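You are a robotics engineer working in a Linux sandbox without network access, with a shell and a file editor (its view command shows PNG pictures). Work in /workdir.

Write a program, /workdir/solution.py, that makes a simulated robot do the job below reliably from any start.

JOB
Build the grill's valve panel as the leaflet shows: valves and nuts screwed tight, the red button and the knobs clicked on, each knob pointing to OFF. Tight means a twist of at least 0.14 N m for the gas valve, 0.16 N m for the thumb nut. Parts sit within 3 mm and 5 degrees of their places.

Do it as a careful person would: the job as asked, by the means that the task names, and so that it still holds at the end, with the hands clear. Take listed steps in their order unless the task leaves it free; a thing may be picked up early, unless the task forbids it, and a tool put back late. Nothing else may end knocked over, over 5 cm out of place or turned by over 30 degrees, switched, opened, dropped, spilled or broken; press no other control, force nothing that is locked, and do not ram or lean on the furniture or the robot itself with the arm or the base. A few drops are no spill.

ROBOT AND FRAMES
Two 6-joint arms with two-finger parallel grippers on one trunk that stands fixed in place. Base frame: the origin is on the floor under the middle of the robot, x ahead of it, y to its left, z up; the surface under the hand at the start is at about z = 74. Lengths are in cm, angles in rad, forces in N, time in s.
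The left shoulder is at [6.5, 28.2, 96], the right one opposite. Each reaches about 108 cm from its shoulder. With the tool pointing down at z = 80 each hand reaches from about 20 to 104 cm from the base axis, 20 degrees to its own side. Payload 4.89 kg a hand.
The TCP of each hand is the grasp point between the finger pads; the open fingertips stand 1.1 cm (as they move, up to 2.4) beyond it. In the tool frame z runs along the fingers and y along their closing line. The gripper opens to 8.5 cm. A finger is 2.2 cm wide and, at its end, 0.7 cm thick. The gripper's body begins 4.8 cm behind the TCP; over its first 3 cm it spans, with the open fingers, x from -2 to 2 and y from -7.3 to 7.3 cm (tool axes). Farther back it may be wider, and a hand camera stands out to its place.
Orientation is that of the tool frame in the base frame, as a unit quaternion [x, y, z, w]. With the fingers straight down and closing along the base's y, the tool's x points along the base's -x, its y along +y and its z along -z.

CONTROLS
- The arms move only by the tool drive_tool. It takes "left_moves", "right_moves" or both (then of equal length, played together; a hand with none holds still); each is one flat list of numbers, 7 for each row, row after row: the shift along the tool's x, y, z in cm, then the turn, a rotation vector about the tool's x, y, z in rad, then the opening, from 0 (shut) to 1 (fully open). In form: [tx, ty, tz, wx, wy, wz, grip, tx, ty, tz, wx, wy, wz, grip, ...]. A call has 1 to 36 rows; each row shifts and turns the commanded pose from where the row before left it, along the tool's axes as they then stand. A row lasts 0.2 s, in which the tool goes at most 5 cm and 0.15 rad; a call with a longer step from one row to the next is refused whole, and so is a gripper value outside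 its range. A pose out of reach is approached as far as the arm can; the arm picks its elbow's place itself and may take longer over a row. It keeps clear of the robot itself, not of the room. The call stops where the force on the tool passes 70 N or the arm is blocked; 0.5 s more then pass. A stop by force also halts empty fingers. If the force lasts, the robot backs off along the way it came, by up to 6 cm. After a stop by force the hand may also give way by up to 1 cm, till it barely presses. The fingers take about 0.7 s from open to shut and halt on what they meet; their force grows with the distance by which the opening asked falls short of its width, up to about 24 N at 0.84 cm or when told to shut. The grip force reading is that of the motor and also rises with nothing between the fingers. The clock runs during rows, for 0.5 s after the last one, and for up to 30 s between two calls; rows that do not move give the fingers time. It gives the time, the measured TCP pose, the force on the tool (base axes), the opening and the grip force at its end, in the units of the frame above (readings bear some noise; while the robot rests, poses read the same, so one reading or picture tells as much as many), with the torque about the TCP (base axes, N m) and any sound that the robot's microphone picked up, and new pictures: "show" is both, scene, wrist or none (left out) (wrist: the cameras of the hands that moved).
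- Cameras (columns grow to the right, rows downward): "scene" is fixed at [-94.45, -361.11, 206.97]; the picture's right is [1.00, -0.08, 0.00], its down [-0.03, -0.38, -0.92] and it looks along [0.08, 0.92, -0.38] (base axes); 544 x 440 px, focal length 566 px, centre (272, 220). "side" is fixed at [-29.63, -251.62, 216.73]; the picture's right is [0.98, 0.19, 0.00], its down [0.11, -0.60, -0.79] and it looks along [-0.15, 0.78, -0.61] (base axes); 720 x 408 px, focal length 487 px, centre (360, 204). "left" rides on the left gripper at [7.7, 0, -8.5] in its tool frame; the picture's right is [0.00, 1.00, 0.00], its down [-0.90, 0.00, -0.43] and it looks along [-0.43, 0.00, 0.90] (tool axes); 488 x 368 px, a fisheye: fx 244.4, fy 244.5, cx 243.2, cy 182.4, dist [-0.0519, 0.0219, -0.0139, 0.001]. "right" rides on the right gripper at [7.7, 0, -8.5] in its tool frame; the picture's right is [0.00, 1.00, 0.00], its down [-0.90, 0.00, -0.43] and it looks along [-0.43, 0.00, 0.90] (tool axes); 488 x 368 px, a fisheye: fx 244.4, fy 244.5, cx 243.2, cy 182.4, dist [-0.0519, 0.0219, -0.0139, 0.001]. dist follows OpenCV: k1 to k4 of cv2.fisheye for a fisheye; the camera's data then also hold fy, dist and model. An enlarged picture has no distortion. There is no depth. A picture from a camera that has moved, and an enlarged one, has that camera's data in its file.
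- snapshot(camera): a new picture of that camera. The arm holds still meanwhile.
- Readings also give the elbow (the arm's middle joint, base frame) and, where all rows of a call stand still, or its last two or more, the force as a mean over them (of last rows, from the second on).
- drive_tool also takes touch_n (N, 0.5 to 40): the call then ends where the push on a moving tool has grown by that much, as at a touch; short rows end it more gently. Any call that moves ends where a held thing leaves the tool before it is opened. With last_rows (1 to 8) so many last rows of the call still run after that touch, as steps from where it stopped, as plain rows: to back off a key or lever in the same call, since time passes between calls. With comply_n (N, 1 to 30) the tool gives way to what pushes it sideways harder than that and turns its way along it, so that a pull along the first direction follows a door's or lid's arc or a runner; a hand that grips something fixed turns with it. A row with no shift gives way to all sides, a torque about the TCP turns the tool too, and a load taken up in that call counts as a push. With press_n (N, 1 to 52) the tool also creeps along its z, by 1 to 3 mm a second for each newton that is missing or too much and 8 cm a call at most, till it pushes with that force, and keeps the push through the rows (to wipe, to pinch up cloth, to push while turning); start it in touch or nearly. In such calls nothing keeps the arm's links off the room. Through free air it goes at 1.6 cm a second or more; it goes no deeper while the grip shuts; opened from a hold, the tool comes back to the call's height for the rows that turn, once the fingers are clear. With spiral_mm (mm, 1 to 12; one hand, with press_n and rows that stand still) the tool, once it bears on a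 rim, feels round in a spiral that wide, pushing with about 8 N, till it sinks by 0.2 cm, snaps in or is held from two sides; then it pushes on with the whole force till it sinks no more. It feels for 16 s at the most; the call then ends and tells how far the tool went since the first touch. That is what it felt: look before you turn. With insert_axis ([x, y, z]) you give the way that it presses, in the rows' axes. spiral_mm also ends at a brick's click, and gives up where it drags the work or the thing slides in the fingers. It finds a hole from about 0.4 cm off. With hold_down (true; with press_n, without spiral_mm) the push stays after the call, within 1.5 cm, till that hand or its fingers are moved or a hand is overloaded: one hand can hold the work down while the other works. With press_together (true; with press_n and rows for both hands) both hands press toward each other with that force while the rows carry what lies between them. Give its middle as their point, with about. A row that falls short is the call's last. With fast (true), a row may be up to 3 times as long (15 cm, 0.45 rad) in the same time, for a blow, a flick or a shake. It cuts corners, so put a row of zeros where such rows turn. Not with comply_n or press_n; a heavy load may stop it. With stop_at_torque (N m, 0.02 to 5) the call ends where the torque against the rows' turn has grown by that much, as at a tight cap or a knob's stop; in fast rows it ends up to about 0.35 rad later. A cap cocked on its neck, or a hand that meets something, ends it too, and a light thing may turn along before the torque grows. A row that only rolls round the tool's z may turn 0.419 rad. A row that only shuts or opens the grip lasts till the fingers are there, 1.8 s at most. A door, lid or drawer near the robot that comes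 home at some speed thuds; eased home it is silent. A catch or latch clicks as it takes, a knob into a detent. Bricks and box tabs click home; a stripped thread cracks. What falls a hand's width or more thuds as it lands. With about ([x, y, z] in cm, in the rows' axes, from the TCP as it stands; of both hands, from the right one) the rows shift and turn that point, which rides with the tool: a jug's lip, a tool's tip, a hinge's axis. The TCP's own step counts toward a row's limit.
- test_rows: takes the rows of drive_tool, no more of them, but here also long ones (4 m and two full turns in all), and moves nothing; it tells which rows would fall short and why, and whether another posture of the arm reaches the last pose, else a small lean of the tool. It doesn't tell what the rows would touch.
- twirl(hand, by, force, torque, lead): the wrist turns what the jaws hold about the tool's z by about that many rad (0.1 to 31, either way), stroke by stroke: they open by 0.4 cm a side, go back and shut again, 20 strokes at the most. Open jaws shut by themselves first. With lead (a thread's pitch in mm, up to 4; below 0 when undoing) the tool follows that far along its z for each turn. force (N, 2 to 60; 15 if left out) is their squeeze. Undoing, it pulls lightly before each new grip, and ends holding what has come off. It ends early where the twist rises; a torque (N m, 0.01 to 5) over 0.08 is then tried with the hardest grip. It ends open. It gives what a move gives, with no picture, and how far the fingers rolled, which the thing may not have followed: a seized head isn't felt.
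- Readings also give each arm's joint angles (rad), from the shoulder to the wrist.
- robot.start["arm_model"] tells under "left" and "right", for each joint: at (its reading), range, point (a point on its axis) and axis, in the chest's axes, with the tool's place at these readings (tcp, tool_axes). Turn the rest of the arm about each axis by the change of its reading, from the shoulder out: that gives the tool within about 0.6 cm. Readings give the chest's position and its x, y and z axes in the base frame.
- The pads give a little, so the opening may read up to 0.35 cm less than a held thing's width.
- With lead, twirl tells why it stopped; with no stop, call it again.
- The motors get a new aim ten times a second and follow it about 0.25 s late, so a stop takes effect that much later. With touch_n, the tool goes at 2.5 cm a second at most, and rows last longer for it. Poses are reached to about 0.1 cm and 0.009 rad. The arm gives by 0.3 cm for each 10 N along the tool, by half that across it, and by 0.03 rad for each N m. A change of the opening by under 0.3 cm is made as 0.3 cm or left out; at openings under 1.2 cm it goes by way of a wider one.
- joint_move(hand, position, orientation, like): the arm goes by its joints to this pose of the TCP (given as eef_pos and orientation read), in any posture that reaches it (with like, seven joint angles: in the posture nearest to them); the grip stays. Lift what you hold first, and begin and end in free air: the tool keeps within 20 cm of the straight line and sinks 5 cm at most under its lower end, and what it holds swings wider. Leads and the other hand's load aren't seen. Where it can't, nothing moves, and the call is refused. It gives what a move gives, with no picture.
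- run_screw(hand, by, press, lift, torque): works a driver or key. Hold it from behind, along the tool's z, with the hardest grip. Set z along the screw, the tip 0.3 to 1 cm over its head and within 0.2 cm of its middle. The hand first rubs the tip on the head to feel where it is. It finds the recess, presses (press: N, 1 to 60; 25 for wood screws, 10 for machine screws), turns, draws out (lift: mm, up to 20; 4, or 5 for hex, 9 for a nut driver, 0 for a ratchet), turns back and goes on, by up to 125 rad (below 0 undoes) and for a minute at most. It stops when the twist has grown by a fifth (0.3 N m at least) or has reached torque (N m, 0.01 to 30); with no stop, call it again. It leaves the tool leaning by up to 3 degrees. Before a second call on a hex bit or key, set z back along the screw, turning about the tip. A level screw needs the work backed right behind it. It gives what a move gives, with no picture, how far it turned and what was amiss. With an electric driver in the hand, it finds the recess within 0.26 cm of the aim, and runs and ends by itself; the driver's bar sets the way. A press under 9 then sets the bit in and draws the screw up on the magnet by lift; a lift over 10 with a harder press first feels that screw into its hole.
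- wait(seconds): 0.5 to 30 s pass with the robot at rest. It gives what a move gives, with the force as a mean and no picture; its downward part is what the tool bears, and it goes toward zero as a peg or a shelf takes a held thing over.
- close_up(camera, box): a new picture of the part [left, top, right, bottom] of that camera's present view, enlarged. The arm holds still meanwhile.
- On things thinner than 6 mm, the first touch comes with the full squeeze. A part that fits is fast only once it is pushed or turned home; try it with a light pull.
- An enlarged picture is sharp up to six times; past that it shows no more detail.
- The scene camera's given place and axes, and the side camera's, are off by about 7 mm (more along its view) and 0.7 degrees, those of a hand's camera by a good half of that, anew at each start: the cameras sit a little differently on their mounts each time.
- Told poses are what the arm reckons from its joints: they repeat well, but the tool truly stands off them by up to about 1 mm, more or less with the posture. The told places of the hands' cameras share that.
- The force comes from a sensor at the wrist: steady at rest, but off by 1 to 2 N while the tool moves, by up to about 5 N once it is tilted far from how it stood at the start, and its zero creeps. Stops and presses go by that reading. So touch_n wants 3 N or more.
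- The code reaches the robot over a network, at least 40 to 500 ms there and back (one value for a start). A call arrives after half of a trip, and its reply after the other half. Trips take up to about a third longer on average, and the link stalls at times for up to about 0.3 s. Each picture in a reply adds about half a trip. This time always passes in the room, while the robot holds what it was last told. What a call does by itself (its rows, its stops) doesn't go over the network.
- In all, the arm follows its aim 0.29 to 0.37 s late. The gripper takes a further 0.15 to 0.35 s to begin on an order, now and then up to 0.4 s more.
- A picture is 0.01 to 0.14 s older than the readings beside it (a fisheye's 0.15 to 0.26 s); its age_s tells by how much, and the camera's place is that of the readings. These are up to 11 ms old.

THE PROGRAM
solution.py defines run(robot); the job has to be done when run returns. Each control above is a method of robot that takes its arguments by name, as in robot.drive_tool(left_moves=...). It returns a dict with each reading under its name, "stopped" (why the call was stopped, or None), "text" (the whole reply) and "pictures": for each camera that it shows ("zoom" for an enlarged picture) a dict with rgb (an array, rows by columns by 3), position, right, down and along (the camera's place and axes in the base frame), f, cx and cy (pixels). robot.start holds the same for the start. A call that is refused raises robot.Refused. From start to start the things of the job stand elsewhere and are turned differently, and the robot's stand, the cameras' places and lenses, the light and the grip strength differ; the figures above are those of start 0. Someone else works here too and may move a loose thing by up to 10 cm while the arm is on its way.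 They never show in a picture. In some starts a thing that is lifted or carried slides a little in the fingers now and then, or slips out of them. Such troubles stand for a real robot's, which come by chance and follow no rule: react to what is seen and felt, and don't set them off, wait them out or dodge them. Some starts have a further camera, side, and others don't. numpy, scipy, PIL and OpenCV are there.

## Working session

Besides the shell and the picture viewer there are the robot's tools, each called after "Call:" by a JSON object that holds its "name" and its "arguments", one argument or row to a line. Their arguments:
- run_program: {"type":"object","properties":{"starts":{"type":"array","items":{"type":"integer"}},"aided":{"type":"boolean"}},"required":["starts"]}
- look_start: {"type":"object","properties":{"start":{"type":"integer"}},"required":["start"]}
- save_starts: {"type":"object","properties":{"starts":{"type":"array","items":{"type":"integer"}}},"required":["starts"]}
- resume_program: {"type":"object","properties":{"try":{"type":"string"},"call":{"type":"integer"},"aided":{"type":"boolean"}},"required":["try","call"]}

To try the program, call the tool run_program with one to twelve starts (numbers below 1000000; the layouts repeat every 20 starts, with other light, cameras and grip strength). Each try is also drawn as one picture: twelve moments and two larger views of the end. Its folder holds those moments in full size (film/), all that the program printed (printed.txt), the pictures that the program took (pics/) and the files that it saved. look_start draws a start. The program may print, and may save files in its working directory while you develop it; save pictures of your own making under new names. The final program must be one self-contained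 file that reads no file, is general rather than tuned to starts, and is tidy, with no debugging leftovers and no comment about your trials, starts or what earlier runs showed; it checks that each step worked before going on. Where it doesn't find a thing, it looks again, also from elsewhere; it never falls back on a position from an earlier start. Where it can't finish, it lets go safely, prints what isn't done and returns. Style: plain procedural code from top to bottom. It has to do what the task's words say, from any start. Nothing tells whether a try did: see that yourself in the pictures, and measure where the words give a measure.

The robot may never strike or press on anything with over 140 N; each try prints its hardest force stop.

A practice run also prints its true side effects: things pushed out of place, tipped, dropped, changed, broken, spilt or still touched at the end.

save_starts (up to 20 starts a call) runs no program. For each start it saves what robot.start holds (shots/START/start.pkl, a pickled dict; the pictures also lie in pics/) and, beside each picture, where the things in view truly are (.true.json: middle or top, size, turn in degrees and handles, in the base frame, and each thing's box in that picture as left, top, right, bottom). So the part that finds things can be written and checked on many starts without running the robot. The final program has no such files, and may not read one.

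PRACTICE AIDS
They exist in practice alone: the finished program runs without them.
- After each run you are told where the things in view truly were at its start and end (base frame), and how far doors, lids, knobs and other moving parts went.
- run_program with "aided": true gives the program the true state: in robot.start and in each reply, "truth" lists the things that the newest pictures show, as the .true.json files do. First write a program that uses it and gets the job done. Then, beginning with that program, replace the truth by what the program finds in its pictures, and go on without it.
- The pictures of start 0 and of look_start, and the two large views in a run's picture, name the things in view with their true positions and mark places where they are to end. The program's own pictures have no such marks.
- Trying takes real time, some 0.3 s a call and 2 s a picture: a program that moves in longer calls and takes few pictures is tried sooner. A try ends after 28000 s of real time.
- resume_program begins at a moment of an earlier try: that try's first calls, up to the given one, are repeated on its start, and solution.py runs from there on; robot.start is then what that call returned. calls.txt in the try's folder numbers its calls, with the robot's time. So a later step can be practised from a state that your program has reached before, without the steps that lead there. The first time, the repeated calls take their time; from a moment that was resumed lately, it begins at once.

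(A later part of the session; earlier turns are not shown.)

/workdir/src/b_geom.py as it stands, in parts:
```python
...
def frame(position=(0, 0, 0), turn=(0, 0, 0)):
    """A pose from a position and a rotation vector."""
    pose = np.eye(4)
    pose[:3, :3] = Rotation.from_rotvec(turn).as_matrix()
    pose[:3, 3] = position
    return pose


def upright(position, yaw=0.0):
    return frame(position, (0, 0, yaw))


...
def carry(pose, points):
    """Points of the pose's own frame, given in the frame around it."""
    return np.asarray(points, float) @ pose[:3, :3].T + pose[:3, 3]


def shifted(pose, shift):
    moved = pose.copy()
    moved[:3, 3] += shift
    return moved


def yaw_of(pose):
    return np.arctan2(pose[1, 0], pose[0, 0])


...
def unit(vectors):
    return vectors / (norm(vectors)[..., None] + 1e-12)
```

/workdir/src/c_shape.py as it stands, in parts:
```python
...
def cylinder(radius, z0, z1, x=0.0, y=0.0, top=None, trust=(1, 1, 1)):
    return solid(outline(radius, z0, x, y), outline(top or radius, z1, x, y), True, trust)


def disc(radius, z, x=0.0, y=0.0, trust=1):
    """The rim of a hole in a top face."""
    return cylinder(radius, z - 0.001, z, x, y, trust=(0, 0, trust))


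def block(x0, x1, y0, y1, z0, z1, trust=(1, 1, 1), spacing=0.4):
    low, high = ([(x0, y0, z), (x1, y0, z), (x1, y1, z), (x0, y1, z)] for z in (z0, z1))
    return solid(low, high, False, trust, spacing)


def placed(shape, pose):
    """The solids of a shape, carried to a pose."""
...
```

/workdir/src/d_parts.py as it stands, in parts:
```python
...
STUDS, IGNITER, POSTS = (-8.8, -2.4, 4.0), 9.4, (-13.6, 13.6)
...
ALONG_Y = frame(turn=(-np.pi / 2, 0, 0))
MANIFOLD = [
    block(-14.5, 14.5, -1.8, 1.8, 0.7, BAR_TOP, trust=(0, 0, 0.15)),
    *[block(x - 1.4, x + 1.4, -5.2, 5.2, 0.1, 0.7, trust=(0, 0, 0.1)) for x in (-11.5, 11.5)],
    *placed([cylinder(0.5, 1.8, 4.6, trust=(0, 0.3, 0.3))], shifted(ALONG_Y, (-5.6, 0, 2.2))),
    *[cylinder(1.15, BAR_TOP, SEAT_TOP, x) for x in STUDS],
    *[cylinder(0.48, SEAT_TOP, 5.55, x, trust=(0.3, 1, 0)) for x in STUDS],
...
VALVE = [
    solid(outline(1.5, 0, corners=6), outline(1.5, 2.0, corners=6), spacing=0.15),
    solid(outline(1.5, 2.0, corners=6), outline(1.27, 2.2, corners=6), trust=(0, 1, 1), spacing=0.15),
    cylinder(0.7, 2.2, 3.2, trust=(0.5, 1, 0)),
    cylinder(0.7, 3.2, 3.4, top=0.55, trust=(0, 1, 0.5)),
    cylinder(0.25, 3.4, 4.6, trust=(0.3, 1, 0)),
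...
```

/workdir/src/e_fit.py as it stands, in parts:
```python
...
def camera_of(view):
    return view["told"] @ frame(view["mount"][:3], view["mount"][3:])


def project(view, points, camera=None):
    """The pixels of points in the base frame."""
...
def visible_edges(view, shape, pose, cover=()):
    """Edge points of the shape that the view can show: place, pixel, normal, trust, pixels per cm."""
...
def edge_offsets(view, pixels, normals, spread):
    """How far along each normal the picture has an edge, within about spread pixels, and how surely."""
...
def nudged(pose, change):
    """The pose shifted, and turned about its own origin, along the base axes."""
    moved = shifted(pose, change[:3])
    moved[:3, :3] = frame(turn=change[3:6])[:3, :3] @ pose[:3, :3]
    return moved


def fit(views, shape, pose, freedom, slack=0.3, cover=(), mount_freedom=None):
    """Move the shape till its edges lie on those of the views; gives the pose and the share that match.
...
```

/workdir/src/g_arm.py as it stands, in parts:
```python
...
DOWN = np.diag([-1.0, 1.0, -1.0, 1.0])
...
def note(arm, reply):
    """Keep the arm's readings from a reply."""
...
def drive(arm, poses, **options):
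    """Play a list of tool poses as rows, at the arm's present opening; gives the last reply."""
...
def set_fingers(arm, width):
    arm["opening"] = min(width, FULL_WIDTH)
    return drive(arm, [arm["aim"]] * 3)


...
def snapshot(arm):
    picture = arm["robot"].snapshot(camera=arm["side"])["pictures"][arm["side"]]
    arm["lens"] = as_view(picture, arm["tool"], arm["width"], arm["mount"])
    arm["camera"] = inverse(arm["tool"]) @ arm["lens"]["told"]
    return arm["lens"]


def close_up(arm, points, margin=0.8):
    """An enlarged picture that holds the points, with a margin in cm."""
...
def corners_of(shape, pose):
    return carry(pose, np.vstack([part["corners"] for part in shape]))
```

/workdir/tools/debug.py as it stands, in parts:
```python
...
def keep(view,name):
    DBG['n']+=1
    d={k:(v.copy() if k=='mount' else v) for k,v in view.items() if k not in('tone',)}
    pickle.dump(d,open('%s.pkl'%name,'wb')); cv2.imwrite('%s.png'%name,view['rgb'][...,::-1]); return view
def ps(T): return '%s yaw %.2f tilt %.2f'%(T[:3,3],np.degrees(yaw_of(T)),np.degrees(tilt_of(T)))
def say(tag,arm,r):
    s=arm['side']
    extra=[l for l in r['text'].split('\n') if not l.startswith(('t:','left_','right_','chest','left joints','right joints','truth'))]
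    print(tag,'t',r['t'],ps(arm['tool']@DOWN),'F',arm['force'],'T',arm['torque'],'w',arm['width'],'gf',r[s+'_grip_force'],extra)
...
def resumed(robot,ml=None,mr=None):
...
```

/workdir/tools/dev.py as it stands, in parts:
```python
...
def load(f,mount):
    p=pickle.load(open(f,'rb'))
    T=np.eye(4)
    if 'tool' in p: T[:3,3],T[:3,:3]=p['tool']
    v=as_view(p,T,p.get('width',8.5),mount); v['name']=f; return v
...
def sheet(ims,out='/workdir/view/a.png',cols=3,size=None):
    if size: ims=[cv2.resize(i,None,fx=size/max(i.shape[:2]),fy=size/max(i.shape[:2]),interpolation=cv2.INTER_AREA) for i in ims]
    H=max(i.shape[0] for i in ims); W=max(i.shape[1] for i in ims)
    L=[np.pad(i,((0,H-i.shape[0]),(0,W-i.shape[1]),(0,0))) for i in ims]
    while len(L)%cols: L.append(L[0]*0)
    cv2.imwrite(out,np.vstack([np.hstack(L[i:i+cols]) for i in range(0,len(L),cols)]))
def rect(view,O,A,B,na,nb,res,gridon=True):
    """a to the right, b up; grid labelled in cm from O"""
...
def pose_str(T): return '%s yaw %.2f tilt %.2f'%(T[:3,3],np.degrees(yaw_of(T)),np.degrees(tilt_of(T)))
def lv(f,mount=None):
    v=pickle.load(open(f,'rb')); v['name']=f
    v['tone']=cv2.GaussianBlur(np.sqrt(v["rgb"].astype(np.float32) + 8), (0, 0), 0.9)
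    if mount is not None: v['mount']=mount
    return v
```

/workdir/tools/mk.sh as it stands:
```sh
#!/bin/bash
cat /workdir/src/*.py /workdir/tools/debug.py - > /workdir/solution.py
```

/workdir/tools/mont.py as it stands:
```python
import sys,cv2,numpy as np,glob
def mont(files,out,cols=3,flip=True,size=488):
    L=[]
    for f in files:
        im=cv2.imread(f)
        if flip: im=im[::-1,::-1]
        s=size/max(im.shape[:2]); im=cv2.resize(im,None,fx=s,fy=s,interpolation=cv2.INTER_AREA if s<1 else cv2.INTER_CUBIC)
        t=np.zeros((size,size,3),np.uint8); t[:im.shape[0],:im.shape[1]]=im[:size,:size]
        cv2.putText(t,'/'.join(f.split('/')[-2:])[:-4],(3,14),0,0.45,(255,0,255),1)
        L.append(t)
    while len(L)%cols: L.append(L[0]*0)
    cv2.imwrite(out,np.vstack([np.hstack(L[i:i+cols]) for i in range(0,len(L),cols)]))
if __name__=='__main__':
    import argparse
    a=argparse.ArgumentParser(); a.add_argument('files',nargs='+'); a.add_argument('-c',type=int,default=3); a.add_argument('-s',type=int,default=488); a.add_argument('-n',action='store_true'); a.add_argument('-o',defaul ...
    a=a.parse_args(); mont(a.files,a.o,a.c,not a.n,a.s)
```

Call:
{"name": "resume_program", "arguments": {
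  "try": "006_start0",
  "call": 75
}}

```text
start 0: the program ran to its end; ended at 283 s after 33 calls; force stops 0; side effects: none; picture: runs/008_start0/film.png
truly, at the start (base frame, cm): gas manifold middle [52.8, -5.6, 78.7], turned 99.0 degrees; sealing washer middle [48.2, 15.2, 76.2], turned -82.0 degrees; sealing washer middle [54.0, 16.0, 76.2], turned -82.0 degrees; sealing washer middle [59.7, 16.7, 76.2], turned -82.0 degrees; fascia plate middle [39.2, -5.2, 74.8], turned -87.0 degrees; gas valve middle [49.5, 25.0, 75.3], turned 99.0 degrees; gas valve middle [45.6, 32.5, 75.3], turned 3.0 degrees; gas valve middle [37.4, 20.7, 75.3], turned 151.0 degrees; thumb nut middle [62.5, -25.5, 74.7], turned 86.0 degrees; thumb nut middle [31.8, -6.3, 74.7], turned -76.0 degrees; control knob middle [57.3, -28.1, 75.2], turned -22.0 degrees; control knob middle [49.8, -27.2, 75.2], turned -180.0 degrees; control knob middle [39.4, -27.0, 75.2], turned 1.0 degrees; spark button middle [70.3, -37.0, 74.9], turned -9.0 degrees; leaflet middle [79.2, -5.2, 87.3], turned -85.0 degrees; peg board middle [54.0, 16.0, 75.3], turned -82.0 degrees
truly, at the end (base frame, cm): gas manifold middle [52.7, -5.6, 78.7], turned 98.0 degrees; sealing washer middle [54.0, -14.3, 78.8], turned -73.0 degrees; sealing washer middle [53.1, -8.0, 78.8], turned -73.0 degrees; sealing washer middle [52.2, -1.7, 78.8], turned -72.0 degrees; fascia plate middle [39.2, -5.2, 74.8], turned -87.0 degrees; gas valve middle [49.5, 25.0, 75.3], turned 99.0 degrees; gas valve middle [53.1, -8.0, 81.5], turned 148.0 degrees; gas valve middle [37.4, 20.7, 75.3], turned 151.0 degrees; thumb nut middle [62.5, -25.5, 74.7], turned 86.0 degrees; thumb nut middle [31.8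, -6.3, 74.7], turned -76.0 degrees; control knob middle [57.3, -28.1, 75.2], turned -22.0 degrees; control knob middle [49.8, -27.2, 75.2], turned -180.0 degrees; control knob middle [39.4, -27.0, 75.2], turned 1.0 degrees; spark button middle [70.3, -37.0, 74.9], turned -9.0 degrees; peg board middle [54.0, 16.0, 75.3], turned -82.0 degrees; leaflet middle [79.2, -5.2, 87.3], turned -85.0 degrees
['right_elbow', "left joints allow a turn about the tool's z of", 'chest position', 'chest axes', 'pictures', 'arm_model']
valve [47.914 32.749 75.17 ] [-0.999 -0.043  0.   ] 0.7084874625276774
None
down t 149.8 [45.32 32.65 76.84] yaw 2.15 tilt 32.05 F [ 0.6 -0.5 -1.4] T [ 0.06 -0.01  0.03] w 4.99 gf 0.1 []
shut t 152.2 [45.32 32.64 76.85] yaw 2.15 tilt 32.05 F [ 0.  -1.2 -0.9] T [ 0.14 -0.06  0.08] w 2.97 gf 23.8 []
lift t 155.5 [45.34 32.6  86.79] yaw 2.15 tilt 32.05 F [ 0.3 -1.3 -3.8] T [ 0.18 -0.17  0.08] w 2.97 gf 23.5 []
[-0.065  0.76   0.     1.64   1.39   1.622 -0.039]
turn t 160.0 [47.31 32.48 78.54] yaw -0.69 tilt 58.00 F [-0.2  1.9 -2.2] T [-0.09  0.11  0.28] w 2.97 gf 24.1 []
held [-0.053  0.068 -0.338] yaw 0.14 tilt 0.76 0.692220028148493
set t 164.4 [47.31 32.38 76.66] yaw 0.00 tilt 57.64 F [-0.4  1.6 -1. ] T [-0.06  0.21  0.23] w 2.97 gf 24.2 ["stopped in row 12 (left hand): the force on the tool changed by as much as was asked; the commanded pose now lies on the row's line, as far along as the tool got"]
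[47.298 32.413 76.955]
stands [45.664 32.465 73.879] yaw -0.03 tilt 0.00 0.5759336391360437
down t 175.4 [45.68 32.45 76.82] yaw 30.13 tilt 0.34 F [ 0.4  0.4 -0.5] T [-0.04  0.07  0.02] w 4.6 gf 0.0 []
shut t 177.6 [45.67 32.44 76.84] yaw 30.13 tilt 0.34 F [-0.1 -0.4  2.6] T [0.05 0.14 0.02] w 2.55 gf 23.8 []
held [ 0.007  0.098 -0.167] yaw 0.07 tilt 1.24 0.7364974972053469
man [52.679 -5.52  73.959] yaw 98.66 tilt 0.00 0.7349780841570298
goal [53.    -8.003 82.887]
place t 193.1 [53.02 -8.   82.43] yaw 8.72 tilt 0.23 F [-0.2 -0.3 -1. ] T [0.09 0.04 0.01] w 2.55 gf 23.8 ["stopped in row 8 (left hand): the force on the tool changed by as much as was asked; the commanded pose now lies on the row's line, as far along as the tool got"]
press t 196.0 [53.02 -8.   82.43] yaw 8.72 tilt 0.23 F [-1.6  1.   5.5] T [ 0.12  0.11 -0.01] w 2.55 gf 24.1 []
twirl t 216.9 [53.05 -7.96 82.3 ] yaw -172.32 tilt 0.36 F [ 0.9 -0.3 -0.5] T [0.07 0.13 0.  ] w 3.91 gf 0.0 ['fingers rolled: 6.301', 'strokes: 3']
twirl t 281.5 [53.02 -8.   81.96] yaw 177.94 tilt 0.92 F [ 0.1 -0.2  0.2] T [0.05 0.02 0.01] w 3.91 gf 0.0 ['fingers rolled: 15.882', 'strokes: 6']
```

```bash
cd /workdir; d=runs/008_start0; python3 tools/mont.py $d/v1_{a,b,s1,c,s2,d,e,f}.png $d/t1.png $d/t2.png -c 5 -s 320
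```

```text
(no output)
```

View /workdir/view/a.png

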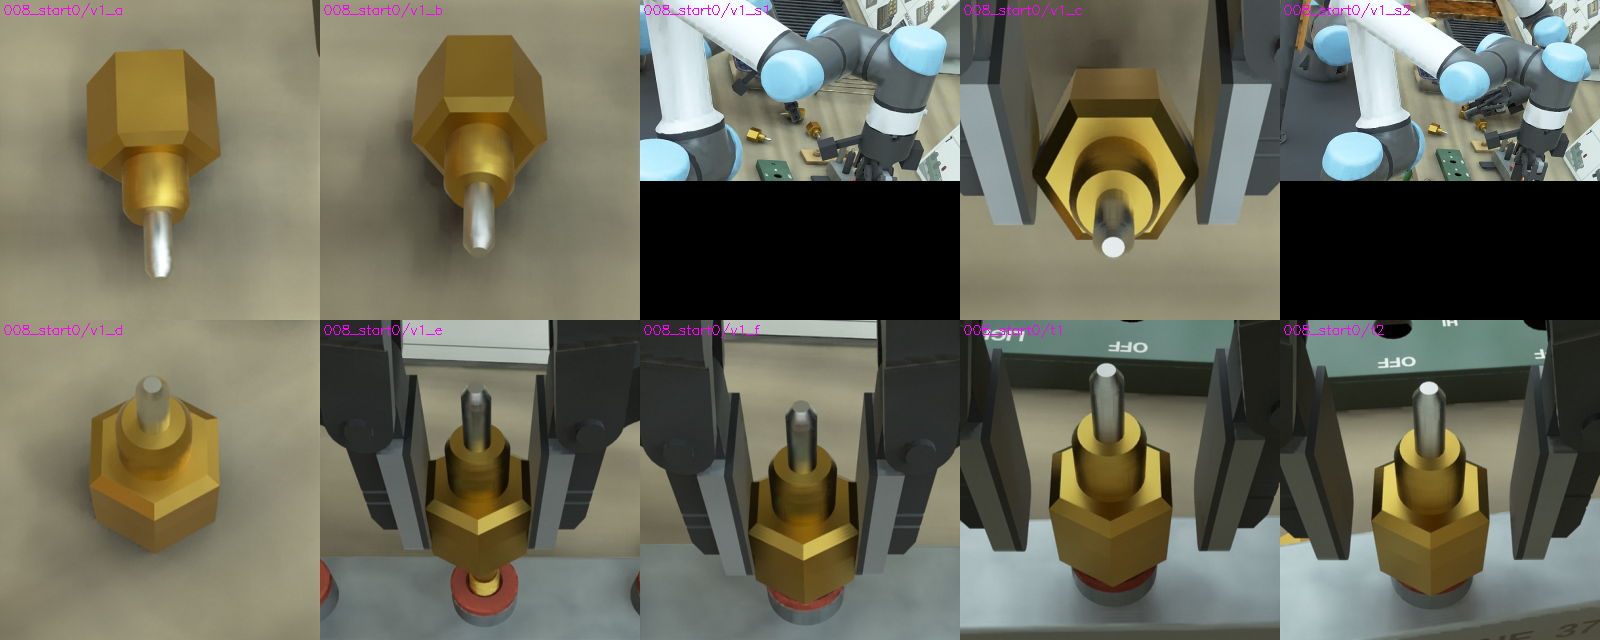

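```bash
cd /workdir; tail -4 runs/008_start0/calls.txt; tools/mk.sh <<'E'
def run(robot):
    L,R=resumed(robot)
    M=upright([52.685,-5.53,73.94],np.radians(98.69))
    def check(tag):
        v=keep(close_up(L,corners_of(VALVE,M@frame([STUDS[1],0,5])),2.5),tag); s=keep(snapshot(L),tag+'s')
        M2,q=fit([s],MANIFOLD,M,[.5,.5,.03,0,0,0.05],0.3); print('man',ps(M2),q)
    check('t0')
    for k in range(2):
        r=note(L,robot.twirl(hand='left',by=15,force=15,torque=0.2,lead=1.5)); say('twirl',L,r); print(r['stopped'],[k for k in r if not k.startswith(('left','right'))])
        check('t%d'%(k+1))
E
```

```text
105 216.9 s twirl
106 217.3 s close_up
107 281.5 s twirl
108 282.0 s close_up
```

Call:
{"name": "resume_program", "arguments": {
  "try": "008_start0",
  "call": 108
}}

```text
start 0: the program ran to its end; ended at 327 s after 10 calls; force stops 0; side effects: none; picture: runs/009_start0/film.png
truly, at the start (base frame, cm): gas manifold middle [52.8, -5.6, 78.7], turned 99.0 degrees; sealing washer middle [48.2, 15.2, 76.2], turned -82.0 degrees; sealing washer middle [54.0, 16.0, 76.2], turned -82.0 degrees; sealing washer middle [59.7, 16.7, 76.2], turned -82.0 degrees; fascia plate middle [39.2, -5.2, 74.8], turned -87.0 degrees; gas valve middle [49.5, 25.0, 75.3], turned 99.0 degrees; gas valve middle [45.6, 32.5, 75.3], turned 3.0 degrees; gas valve middle [37.4, 20.7, 75.3], turned 151.0 degrees; thumb nut middle [62.5, -25.5, 74.7], turned 86.0 degrees; thumb nut middle [31.8, -6.3, 74.7], turned -76.0 degrees; control knob middle [57.3, -28.1, 75.2], turned -22.0 degrees; control knob middle [49.8, -27.2, 75.2], turned -180.0 degrees; control knob middle [39.4, -27.0, 75.2], turned 1.0 degrees; spark button middle [70.3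, -37.0, 74.9], turned -9.0 degrees; leaflet middle [79.2, -5.2, 87.3], turned -85.0 degrees; peg board middle [54.0, 16.0, 75.3], turned -82.0 degrees
truly, at the end (base frame, cm): gas manifold middle [52.7, -5.6, 78.7], turned 98.0 degrees; sealing washer middle [54.0, -14.3, 78.8], turned -74.0 degrees; sealing washer middle [53.1, -8.0, 78.8], turned -73.0 degrees; sealing washer middle [52.2, -1.6, 78.8], turned -73.0 degrees; fascia plate middle [39.2, -5.2, 74.8], turned -87.0 degrees; gas valve middle [49.5, 25.0, 75.3], turned 99.0 degrees; gas valve middle [53.1, -8.0, 81.4], turned -22.0 degrees; gas valve middle [37.4, 20.7, 75.3], turned 151.0 degrees; thumb nut middle [62.5, -25.5, 74.7], turned 86.0 degrees; thumb nut middle [31.8, -6.3, 74.7], turned -76.0 degrees; control knob middle [57.3, -28.1, 75.2], turned -22.0 degrees; control knob middle [49.8, -27.2, 75.2], turned -180.0 degrees; control knob middle [39.4, -27.0, 75.2], turned 1.0 degrees; spark button middle [70.3, -37.0, 74.9], turned -9.0 degrees; peg board middle [54.0, 16.0, 75.3], turned -82.0 degrees; leaflet middle [79.2, -5.2, 87.3], turned -85.0 degrees
['right_elbow', 'chest position', 'chest axes', '3.33 times; it has an f, cx and cy of its own', 'pictures', 'arm_model']
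man [52.666 -5.506 73.938] yaw 98.63 tilt 0.00 0.7177878083748452
twirl t 311.2 [53.04 -7.99 81.91] yaw -109.79 tilt 0.58 F [ 0.2 -0.1 -1. ] T [0.02 0.02 0.02] w 3.91 gf 0.1 ['fingers rolled: 2.269', 'strokes: 3', 'stopped: the twist at the wrist rose to the torque asked for']
the twist at the wrist rose to the torque asked for ['stopped', 'text', 't', 'chest position', 'chest axes', 'fingers rolled', 'strokes', 'pictures']
man [52.644 -5.536 73.9  ] yaw 97.96 tilt 0.00 0.6471639791082751
twirl t 325.5 [53.02 -8.04 81.92] yaw -112.18 tilt 0.47 F [ 0.9  0.3 -1.2] T [-0.04  0.12  0.01] w 3.91 gf 0.0 ['fingers rolled: 0.017', 'strokes: 2', 'stopped: the twist at the wrist rose to the torque asked for']
the twist at the wrist rose to the torque asked for ['stopped', 'text', 't', 'chest position', 'chest axes', 'fingers rolled', 'strokes', 'pictures']
man [52.649 -5.526 73.908] yaw 97.78 tilt 0.00 0.6560722146923355
```

```bash
cd /workdir; tail -1 runs/009_start0/calls.txt; cat >> tools/debug.py <<'E'
_print=print
def print(*a,**k): _print(*a,**k,flush=True)
E
tools/mk.sh <<'E'
def run(robot):
    L,R=resumed(robot)
    M=upright([52.65,-5.53,73.92],np.radians(97.8))
    def check(tag):
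        s=keep(snapshot(L),tag+'s')
        M2,q=fit([s],MANIFOLD,M,[.5,.5,.03,0,0,0.05],0.3); print('man',ps(M2),q)
    def b(tag,r): print(tag,'yaw %.2f'%np.degrees(yaw_of(L['tool']@DOWN)),'z',L['tool'][2,3],'Fz',L['force'][2],'Tz',L['torque'][2],L['width'],r['stopped'])
    b('shut',set_fingers(L,0))
    b('press',drive(L,[L['aim']]*5,press_n=15))
    for k in range(9):
        b('undo',drive(L,[L['aim']@frame(turn=(0,0,-0.06))]*3,press_n=15))
    check('a')
    for k in range(4):
        b('tight',drive(L,[L['aim']@frame(turn=(0,0,0.02*(i+1))) for i in range(30)],press_n=15,stop_at_torque=0.08))
        if abs(L['torque'][2])>0.2: break
    check('b')
    b('open',set_fingers(L,3.9))
E
```

```text
118 326.8 s snapshot
```

Call:
{"name": "resume_program", "arguments": {
  "try": "009_start0",
  "call": 118
}}

```text
start 0: the program ran to its end; ended at 361 s after 20 calls; force stops 0; side effects: none; picture: runs/010_start0/film.png
truly, at the start (base frame, cm): gas manifold middle [52.8, -5.6, 78.7], turned 99.0 degrees; sealing washer middle [48.2, 15.2, 76.2], turned -82.0 degrees; sealing washer middle [54.0, 16.0, 76.2], turned -82.0 degrees; sealing washer middle [59.7, 16.7, 76.2], turned -82.0 degrees; fascia plate middle [39.2, -5.2, 74.8], turned -87.0 degrees; gas valve middle [49.5, 25.0, 75.3], turned 99.0 degrees; gas valve middle [45.6, 32.5, 75.3], turned 3.0 degrees; gas valve middle [37.4, 20.7, 75.3], turned 151.0 degrees; thumb nut middle [62.5, -25.5, 74.7], turned 86.0 degrees; thumb nut middle [31.8, -6.3, 74.7], turned -76.0 degrees; control knob middle [57.3, -28.1, 75.2], turned -22.0 degrees; control knob middle [49.8, -27.2, 75.2], turned -180.0 degrees; control knob middle [39.4, -27.0, 75.2], turned 1.0 degrees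; spark button middle [70.3, -37.0, 74.9], turned -9.0 degrees; leaflet middle [79.2, -5.2, 87.3], turned -85.0 degrees; peg board middle [54.0, 16.0, 75.3], turned -82.0 degrees
truly, at the end (base frame, cm): gas manifold middle [52.8, -5.6, 78.7], turned 98.0 degrees; sealing washer middle [54.0, -14.3, 78.8], turned -74.0 degrees; sealing washer middle [52.2, -1.7, 78.8], turned -73.0 degrees; fascia plate middle [39.2, -5.2, 74.8], turned -87.0 degrees; gas valve middle [49.5, 25.0, 75.3], turned 99.0 degrees; gas valve middle [53.1, -8.0, 81.4], turned -3.0 degrees; gas valve middle [37.4, 20.7, 75.3], turned 151.0 degrees; thumb nut middle [62.5, -25.5, 74.7], turned 86.0 degrees; thumb nut middle [31.8, -6.3, 74.7], turned -76.0 degrees; control knob middle [57.3, -28.1, 75.2], turned -22.0 degrees; control knob middle [49.8, -27.2, 75.2], turned -180.0 degrees; control knob middle [39.4, -27.0, 75.2], turned 1.0 degrees; spark button middle [70.3, -37.0, 74.9], turned -9.0 degrees; peg board middle [54.0, 16.0, 75.3], turned -82.0 degrees; leaflet middle [79.2, -5.2, 87.3], turned -85.0 degrees
['right_elbow', 'chest position', 'chest axes', 'taken', 'pictures', 'arm_model']
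shut yaw -112.02 z 81.92 Fz -1.2 Tz 0.01 2.55 None
press yaw -112.02 z 81.8 Fz 14.7 Tz 0.07 2.55 None
undo yaw -109.12 z 81.8 Fz 14.2 Tz -0.23 2.55 None
undo yaw -105.85 z 81.8 Fz 15.2 Tz -0.25 2.55 None
undo yaw -102.18 z 81.79 Fz 14.3 Tz -0.21 2.55 None
undo yaw -98.76 z 81.79 Fz 14.3 Tz -0.16 2.55 None
undo yaw -95.27 z 81.79 Fz 16.6 Tz -0.14 2.55 None
undo yaw -91.78 z 81.79 Fz 16.5 Tz -0.1 2.55 None
undo yaw -88.06 z 81.79 Fz 16.2 Tz -0.06 2.55 None
undo yaw -84.73 z 81.79 Fz 14.3 Tz -0.04 2.55 None
undo yaw -81.08 z 81.79 Fz 14.9 Tz -0.01 2.55 None
man [52.683 -5.495 73.912] yaw 97.82 tilt 0.00 0.5943277406894072
tight yaw -89.35 z 81.79 Fz 0.4 Tz -0.01 2.55 stopped in row 8 (left hand): the torque grew by the amount asked; the commanded pose is now the measured one
tight yaw -89.92 z 81.79 Fz 1.6 Tz -0.07 2.55 stopped in row 3 (left hand): the torque grew by the amount asked; the commanded pose is now the measured one
tight yaw -91.95 z 81.78 Fz 2.0 Tz -0.03 2.55 stopped in row 3 (left hand): the torque grew by the amount asked; the commanded pose is now the measured one
tight yaw -93.00 z 81.78 Fz 0.6 Tz -0.1 2.55 stopped in row 3 (left hand): the torque grew by the amount asked; the commanded pose is now the measured one
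man [52.712 -5.519 73.92 ] yaw 98.05 tilt 0.00 0.6410559375622524
open yaw -92.59 z 81.78 Fz -0.6 Tz 0.02 3.91 None
```

```bash
cd /workdir; cat > tools/dims.py <<'E'
exec(open('/workdir/tools/dev.py').read())
def fit_dims(build,dims,cases,free=None,mounts=(),slack=0.15,sig=0.15):
    """cases: list of dict(views,pose,freedom,cover). Joint Gauss-Newton over dims, poses and mounts."""
    names=free or list(dims); d0=dict(dims); dims=dict(dims)
    n=len(names)+6*len(cases)+6*len(mounts)
    prior=np.concatenate([np.full(len(names),sig)]+[np.maximum(c['freedom'],1e-6) for c in cases]+[[.4,.4,.4,.01,.01,.01]]*len(mounts))
    x=np.zeros(n); P0=[c['pose'] for c in cases]; m0=[m.copy() for m in mounts]
    for width in [*np.geomspace(slack,0.015,8),0.015,0.015,0.015]:
        shape=build(dims); E0=np.vstack([p['edges'] for p in shape])
        D=[]
        for k in names:
            E1=np.vstack([p['edges'] for p in build({**dims,k:dims[k]+1e-5})])
            D.append((E1[:,:3]-E0[:,:3])/1e-5 if E1.shape==E0.shape else 0*E0[:,:3])
        idx={tuple(p):i for i,p in enumerate(E0[:,:3])}
        A=np.diag(prior**-2.); b=-x/prior**2
        for ci,c in enumerate(cases):
            c['q']=[]
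            for v in c['views']:
                pts,px,nn,tr,sc=visible_edges(v,shape,c['pose'],c.get('cover',()))
                if len(pts)<4: continue
                sp=np.maximum(width*sc,0.9); off,sure=edge_offsets(v,px,nn,sp); ii=[idx[tuple(p)] for p in pts]
                J=np.zeros((n,len(pts)))
                for k in range(len(names)): J[k]=np.sum((project(v,carry(c['pose'],pts+1e-4*D[k][ii]))-px)*nn,1)/1e-4
                for k in range(6):
                    e=np.eye(6)[k]*1e-4
                    J[len(names)+6*ci+k]=np.sum((project(v,carry(nudged(c['pose'],e),pts))-px)*nn,1)/1e-4
                    for mi,m in enumerate(mounts):
                        if v['mount'] is m: J[len(names)+6*len(cases)+6*mi+k]=np.sum((project(v,carry(c['pose'],pts),camera_of(v)@frame(e[:3],e[3:]))-px)*nn,1)/1e-4
                W=J*tr*sure/(2*sp)**2; A+=W@J.T; b+=W@off; c['q'].append(round(float(tr@sure/tr.sum()),2))
        x+=np.linalg.solve(A,b)
        for i,k in enumerate(names): dims[k]=d0[k]+x[i]
        for ci,c in enumerate(cases): c['pose']=nudged(P0[ci],x[len(names)+6*ci:][:6])
        for mi,m in enumerate(mounts): m[:]=m0[mi]+x[len(names)+6*len(cases)+6*mi:][:6]
    sd=np.sqrt(np.diag(np.linalg.inv(A)))
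    print(' '.join('%s=%.3f(%.3f)'%(k,dims[k],sd[i]) for i,k in enumerate(names)))
    for c in cases: print('  ',pose_str(c['pose']),c['q'])
    for m in mounts: print('  mount',np.round(m,5).tolist())
    return dims
E
cat > /tmp/t.py <<'E'
exec(open('/workdir/tools/dims.py').read())
ml=np.array([-0.25293,-0.1124,-0.1421,0.00883,-0.00328,0.0001]); mr=np.array([0.049,-0.107,-0.518,*np.radians([0.503,-0.075,-0.151])])
def plate(d): return [block(-d['l'],d['l'],-d['w'],d['w'],0,1.7,trust=(0,0,1)),*[disc(d['R'],1.7,d[k]) for k in 'abcd'],disc(d['r'],1.7,-d['p']),disc(d['r'],1.7,d['p'])]
P=upright([39.2,-5.2,73.95],np.radians(-86.6))
cases=[dict(views=[load(f'runs/004_start0/P{k}_{i}.pkl',mr) for i in '012' for k in range(7)],pose=P,freedom=[1,1,1,.01,.01,.1]),
 dict(views=[lv(f'runs/006_start0/cal{k}{i}.pkl',ml) for i in '012' for k in range(4)],pose=P,freedom=[1,1,1,.01,.01,.1])]
fit_dims(plate,dict(l=15.3,w=2.9,R=.825,r=.375,a=-8.8,b=-2.4,c=4,d=9.4,p=13.6),cases,mounts=[mr,ml],slack=0.25)
def man(d):
    S=[d['a'],d['b'],d['c']]; Pp=[-d['p'],d['p']]; I=d['d']
    return [block(-d['bl'], d['bl'], -d['bw'], d['bw'], 0.7, d['bt'], trust=(0, 0, 0.15)),
    *[block(x - d['fw'], x + d['fw'], -d['fl'], d['fl'], 0.1, d['ft'], trust=(0, 0, 0.1)) for x in (-d['fx'], d['fx'])],
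    *placed([cylinder(d['ir'], 1.8, d['il'], trust=(0, 0.3, 0.3))], shifted(ALONG_Y, (d['ix'], 0, d['iz']))),
    *[cylinder(d['sr'], 3.7, d['sz'], x) for x in S],
    *[cylinder(d['tr'], d['sz'], d['tz'], x, trust=(0.3, 1, 0)) for x in S],
    *[cylinder(d['ur'], d['tz'], d['uz'], x, trust=(0.3, 1, 1)) for x in S],
    *[cylinder(d['pr'], 3.7, d['pz'], x) for x in Pp],
    *[cylinder(d['qr'], d['pz'], d['qz'], x, trust=(0.3, 1, 0)) for x in Pp],
    *[cylinder(d['qr'], d['qz'], d['qt'], x, top=d['qs'], trust=(0, .3, .3)) for x in Pp],
    cylinder(d['gr'], 3.7, d['gz'], I, trust=(1, 1, 0)),
    cylinder(d['gr'], d['gz'], d['hz'], I, top=d['hr'], trust=(0, 0.5, 0.3)),
    cylinder(d['nr'], d['hz'], d['nz'], I, trust=(0.5, 1, 0)),
    cylinder(d['nr'], d['nz'], d['nt'], I, top=d['ns'], trust=(0, 0.5, 0.5))]
M=upright([52.8,-5.6,73.95],np.radians(98.7))
cases=[dict(views=[load(f'runs/004_start0/M{k}_{i}.pkl',mr) for i in '012' for k in range(5)],pose=M,freedom=[1,1,1,.01,.01,.1]),
 dict(views=[load(f'runs/003_start0/m{k}.pkl',mr) for k in range(1,7)],pose=M,freedom=[1,1,1,.01,.01,.1]),
 dict(views=[lv(f'runs/006_start0/man{i}.pkl',ml) for i in '012'],pose=M,freedom=[1,1,1,.01,.01,.1])]
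fit_dims(man,dict(a=-8.8,b=-2.4,c=4,d=9.4,p=13.6,bl=14.5,bw=1.8,bt=3.7,fw=1.4,fl=5.2,ft=.7,fx=11.5,ir=.5,il=4.6,ix=-6,iz=2.2,sr=1.15,sz=4.5,tr=.48,tz=5.55,ur=.4,uz=5.8,pr=.65,pz=7.7,qr=.29,qz=8.8,qt=8.9,qs=.2,gr=.7,gz=8.1,hz=8.3,hr=.5,nr=.3,nz=9.1,nt=9.3,ns=.16),cases,slack=0.2)
d='runs/008_start0/'
A=np.array([-0.999,-0.043,0]); Z=np.array([0,0,1.])
ims=[rect(lv(d+'v1_a.pkl',ml),np.array([47.92,32.75,75.25])+2.4*A,np.cross(Z,A),-A,480,560,90)]
v=lv(d+'v1_d.pkl',ml); O=np.array([45.664,32.465,73.95]); u=unit((O-camera_of(v)[:3,3])*[1,1,0])
v=lv(d+'t2.pkl',ml); O=np.array([53.02,-8.0,78.45]); u=unit((O-camera_of(v)[:3,3])*[1,1,0]); ims.append(rect(v,O+[0,0,3],np.cross(u,Z),Z,480,560,90))
sheet(ims,cols=2)
E
python3 /tmp/t.py
```

```text
l=15.300(0.150) w=2.900(0.150) R=0.817(0.001) r=0.369(0.002) a=-8.821(0.006) b=-2.413(0.005) c=3.999(0.005) d=9.405(0.006) p=13.628(0.005)
   [39.266 -5.311 73.937] yaw -86.80 tilt 0.20 [0.83, 0.89, 0.82, 0.83, 0.79, 0.8, 0.84, 0.83, 0.87, 0.84, 0.83, 0.82, 0.83, 0.84, 0.83, 0.86, 0.83, 0.82, 0.83, 0.85, 0.84]
   [39.131 -5.111 73.848] yaw -86.86 tilt 0.35 [0.82, 0.81, 0.81, 0.87, 0.81, 0.83, 0.78, 0.85, 0.84, 0.84, 0.78, 0.84]
  mount [0.06799, -0.10097, -0.54704, 0.00883, -0.00226, 0.00011]
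  mount [-0.28377, -0.10765, -0.16714, 0.00888, -0.00254, 0.00673]
a=-8.804(0.004) b=-2.397(0.004) c=4.009(0.004) d=9.413(0.004) p=13.613(0.003) bl=14.500(0.150) bw=1.781(0.005) bt=3.590(0.008) fw=1.409(0.014) fl=5.188(0.019) ft=0.761(0.032) fx=11.490(0.020) ir=0.436(0.008) il=4.402(0.011) ix=-5.972(0.012) iz=2.267(0.022) sr=1.155(0.002) sz=4.508(0.005) tr=0.487(0.003) tz=5.611(0.010) ur=0.455(0.002) uz=5.646(0.006) pr=0.650(0.002) pz=7.714(0.006) qr=0.287(0.004) qz=8.775(0.068) qt=8.864(0.008) qs=0.196(0.006) gr=0.722(0.003) gz=8.065(0.082) hz=8.334(0.010) hr=0.609(0.008) nr=0.302(0.005) nz=9.036(0.070) nt=9.241(0.009) ns=0.159(0.005)
   [52.828 -5.714 74.082] yaw 98.44 tilt 0.12 [0.82, 0.79, 0.83, 0.77, 0.83, 0.76, 0.76, 0.83, 0.79, 0.73, 0.84, 0.84, 0.82, 0.83, 0.81]
   [52.829 -5.71  74.088] yaw 98.43 tilt 0.30 [0.82, 0.82, 0.62, 0.6, 0.66, 0.73]
   [52.71  -5.487 73.955] yaw 98.39 tilt 0.34 [0.8, 0.75, 0.79]
```

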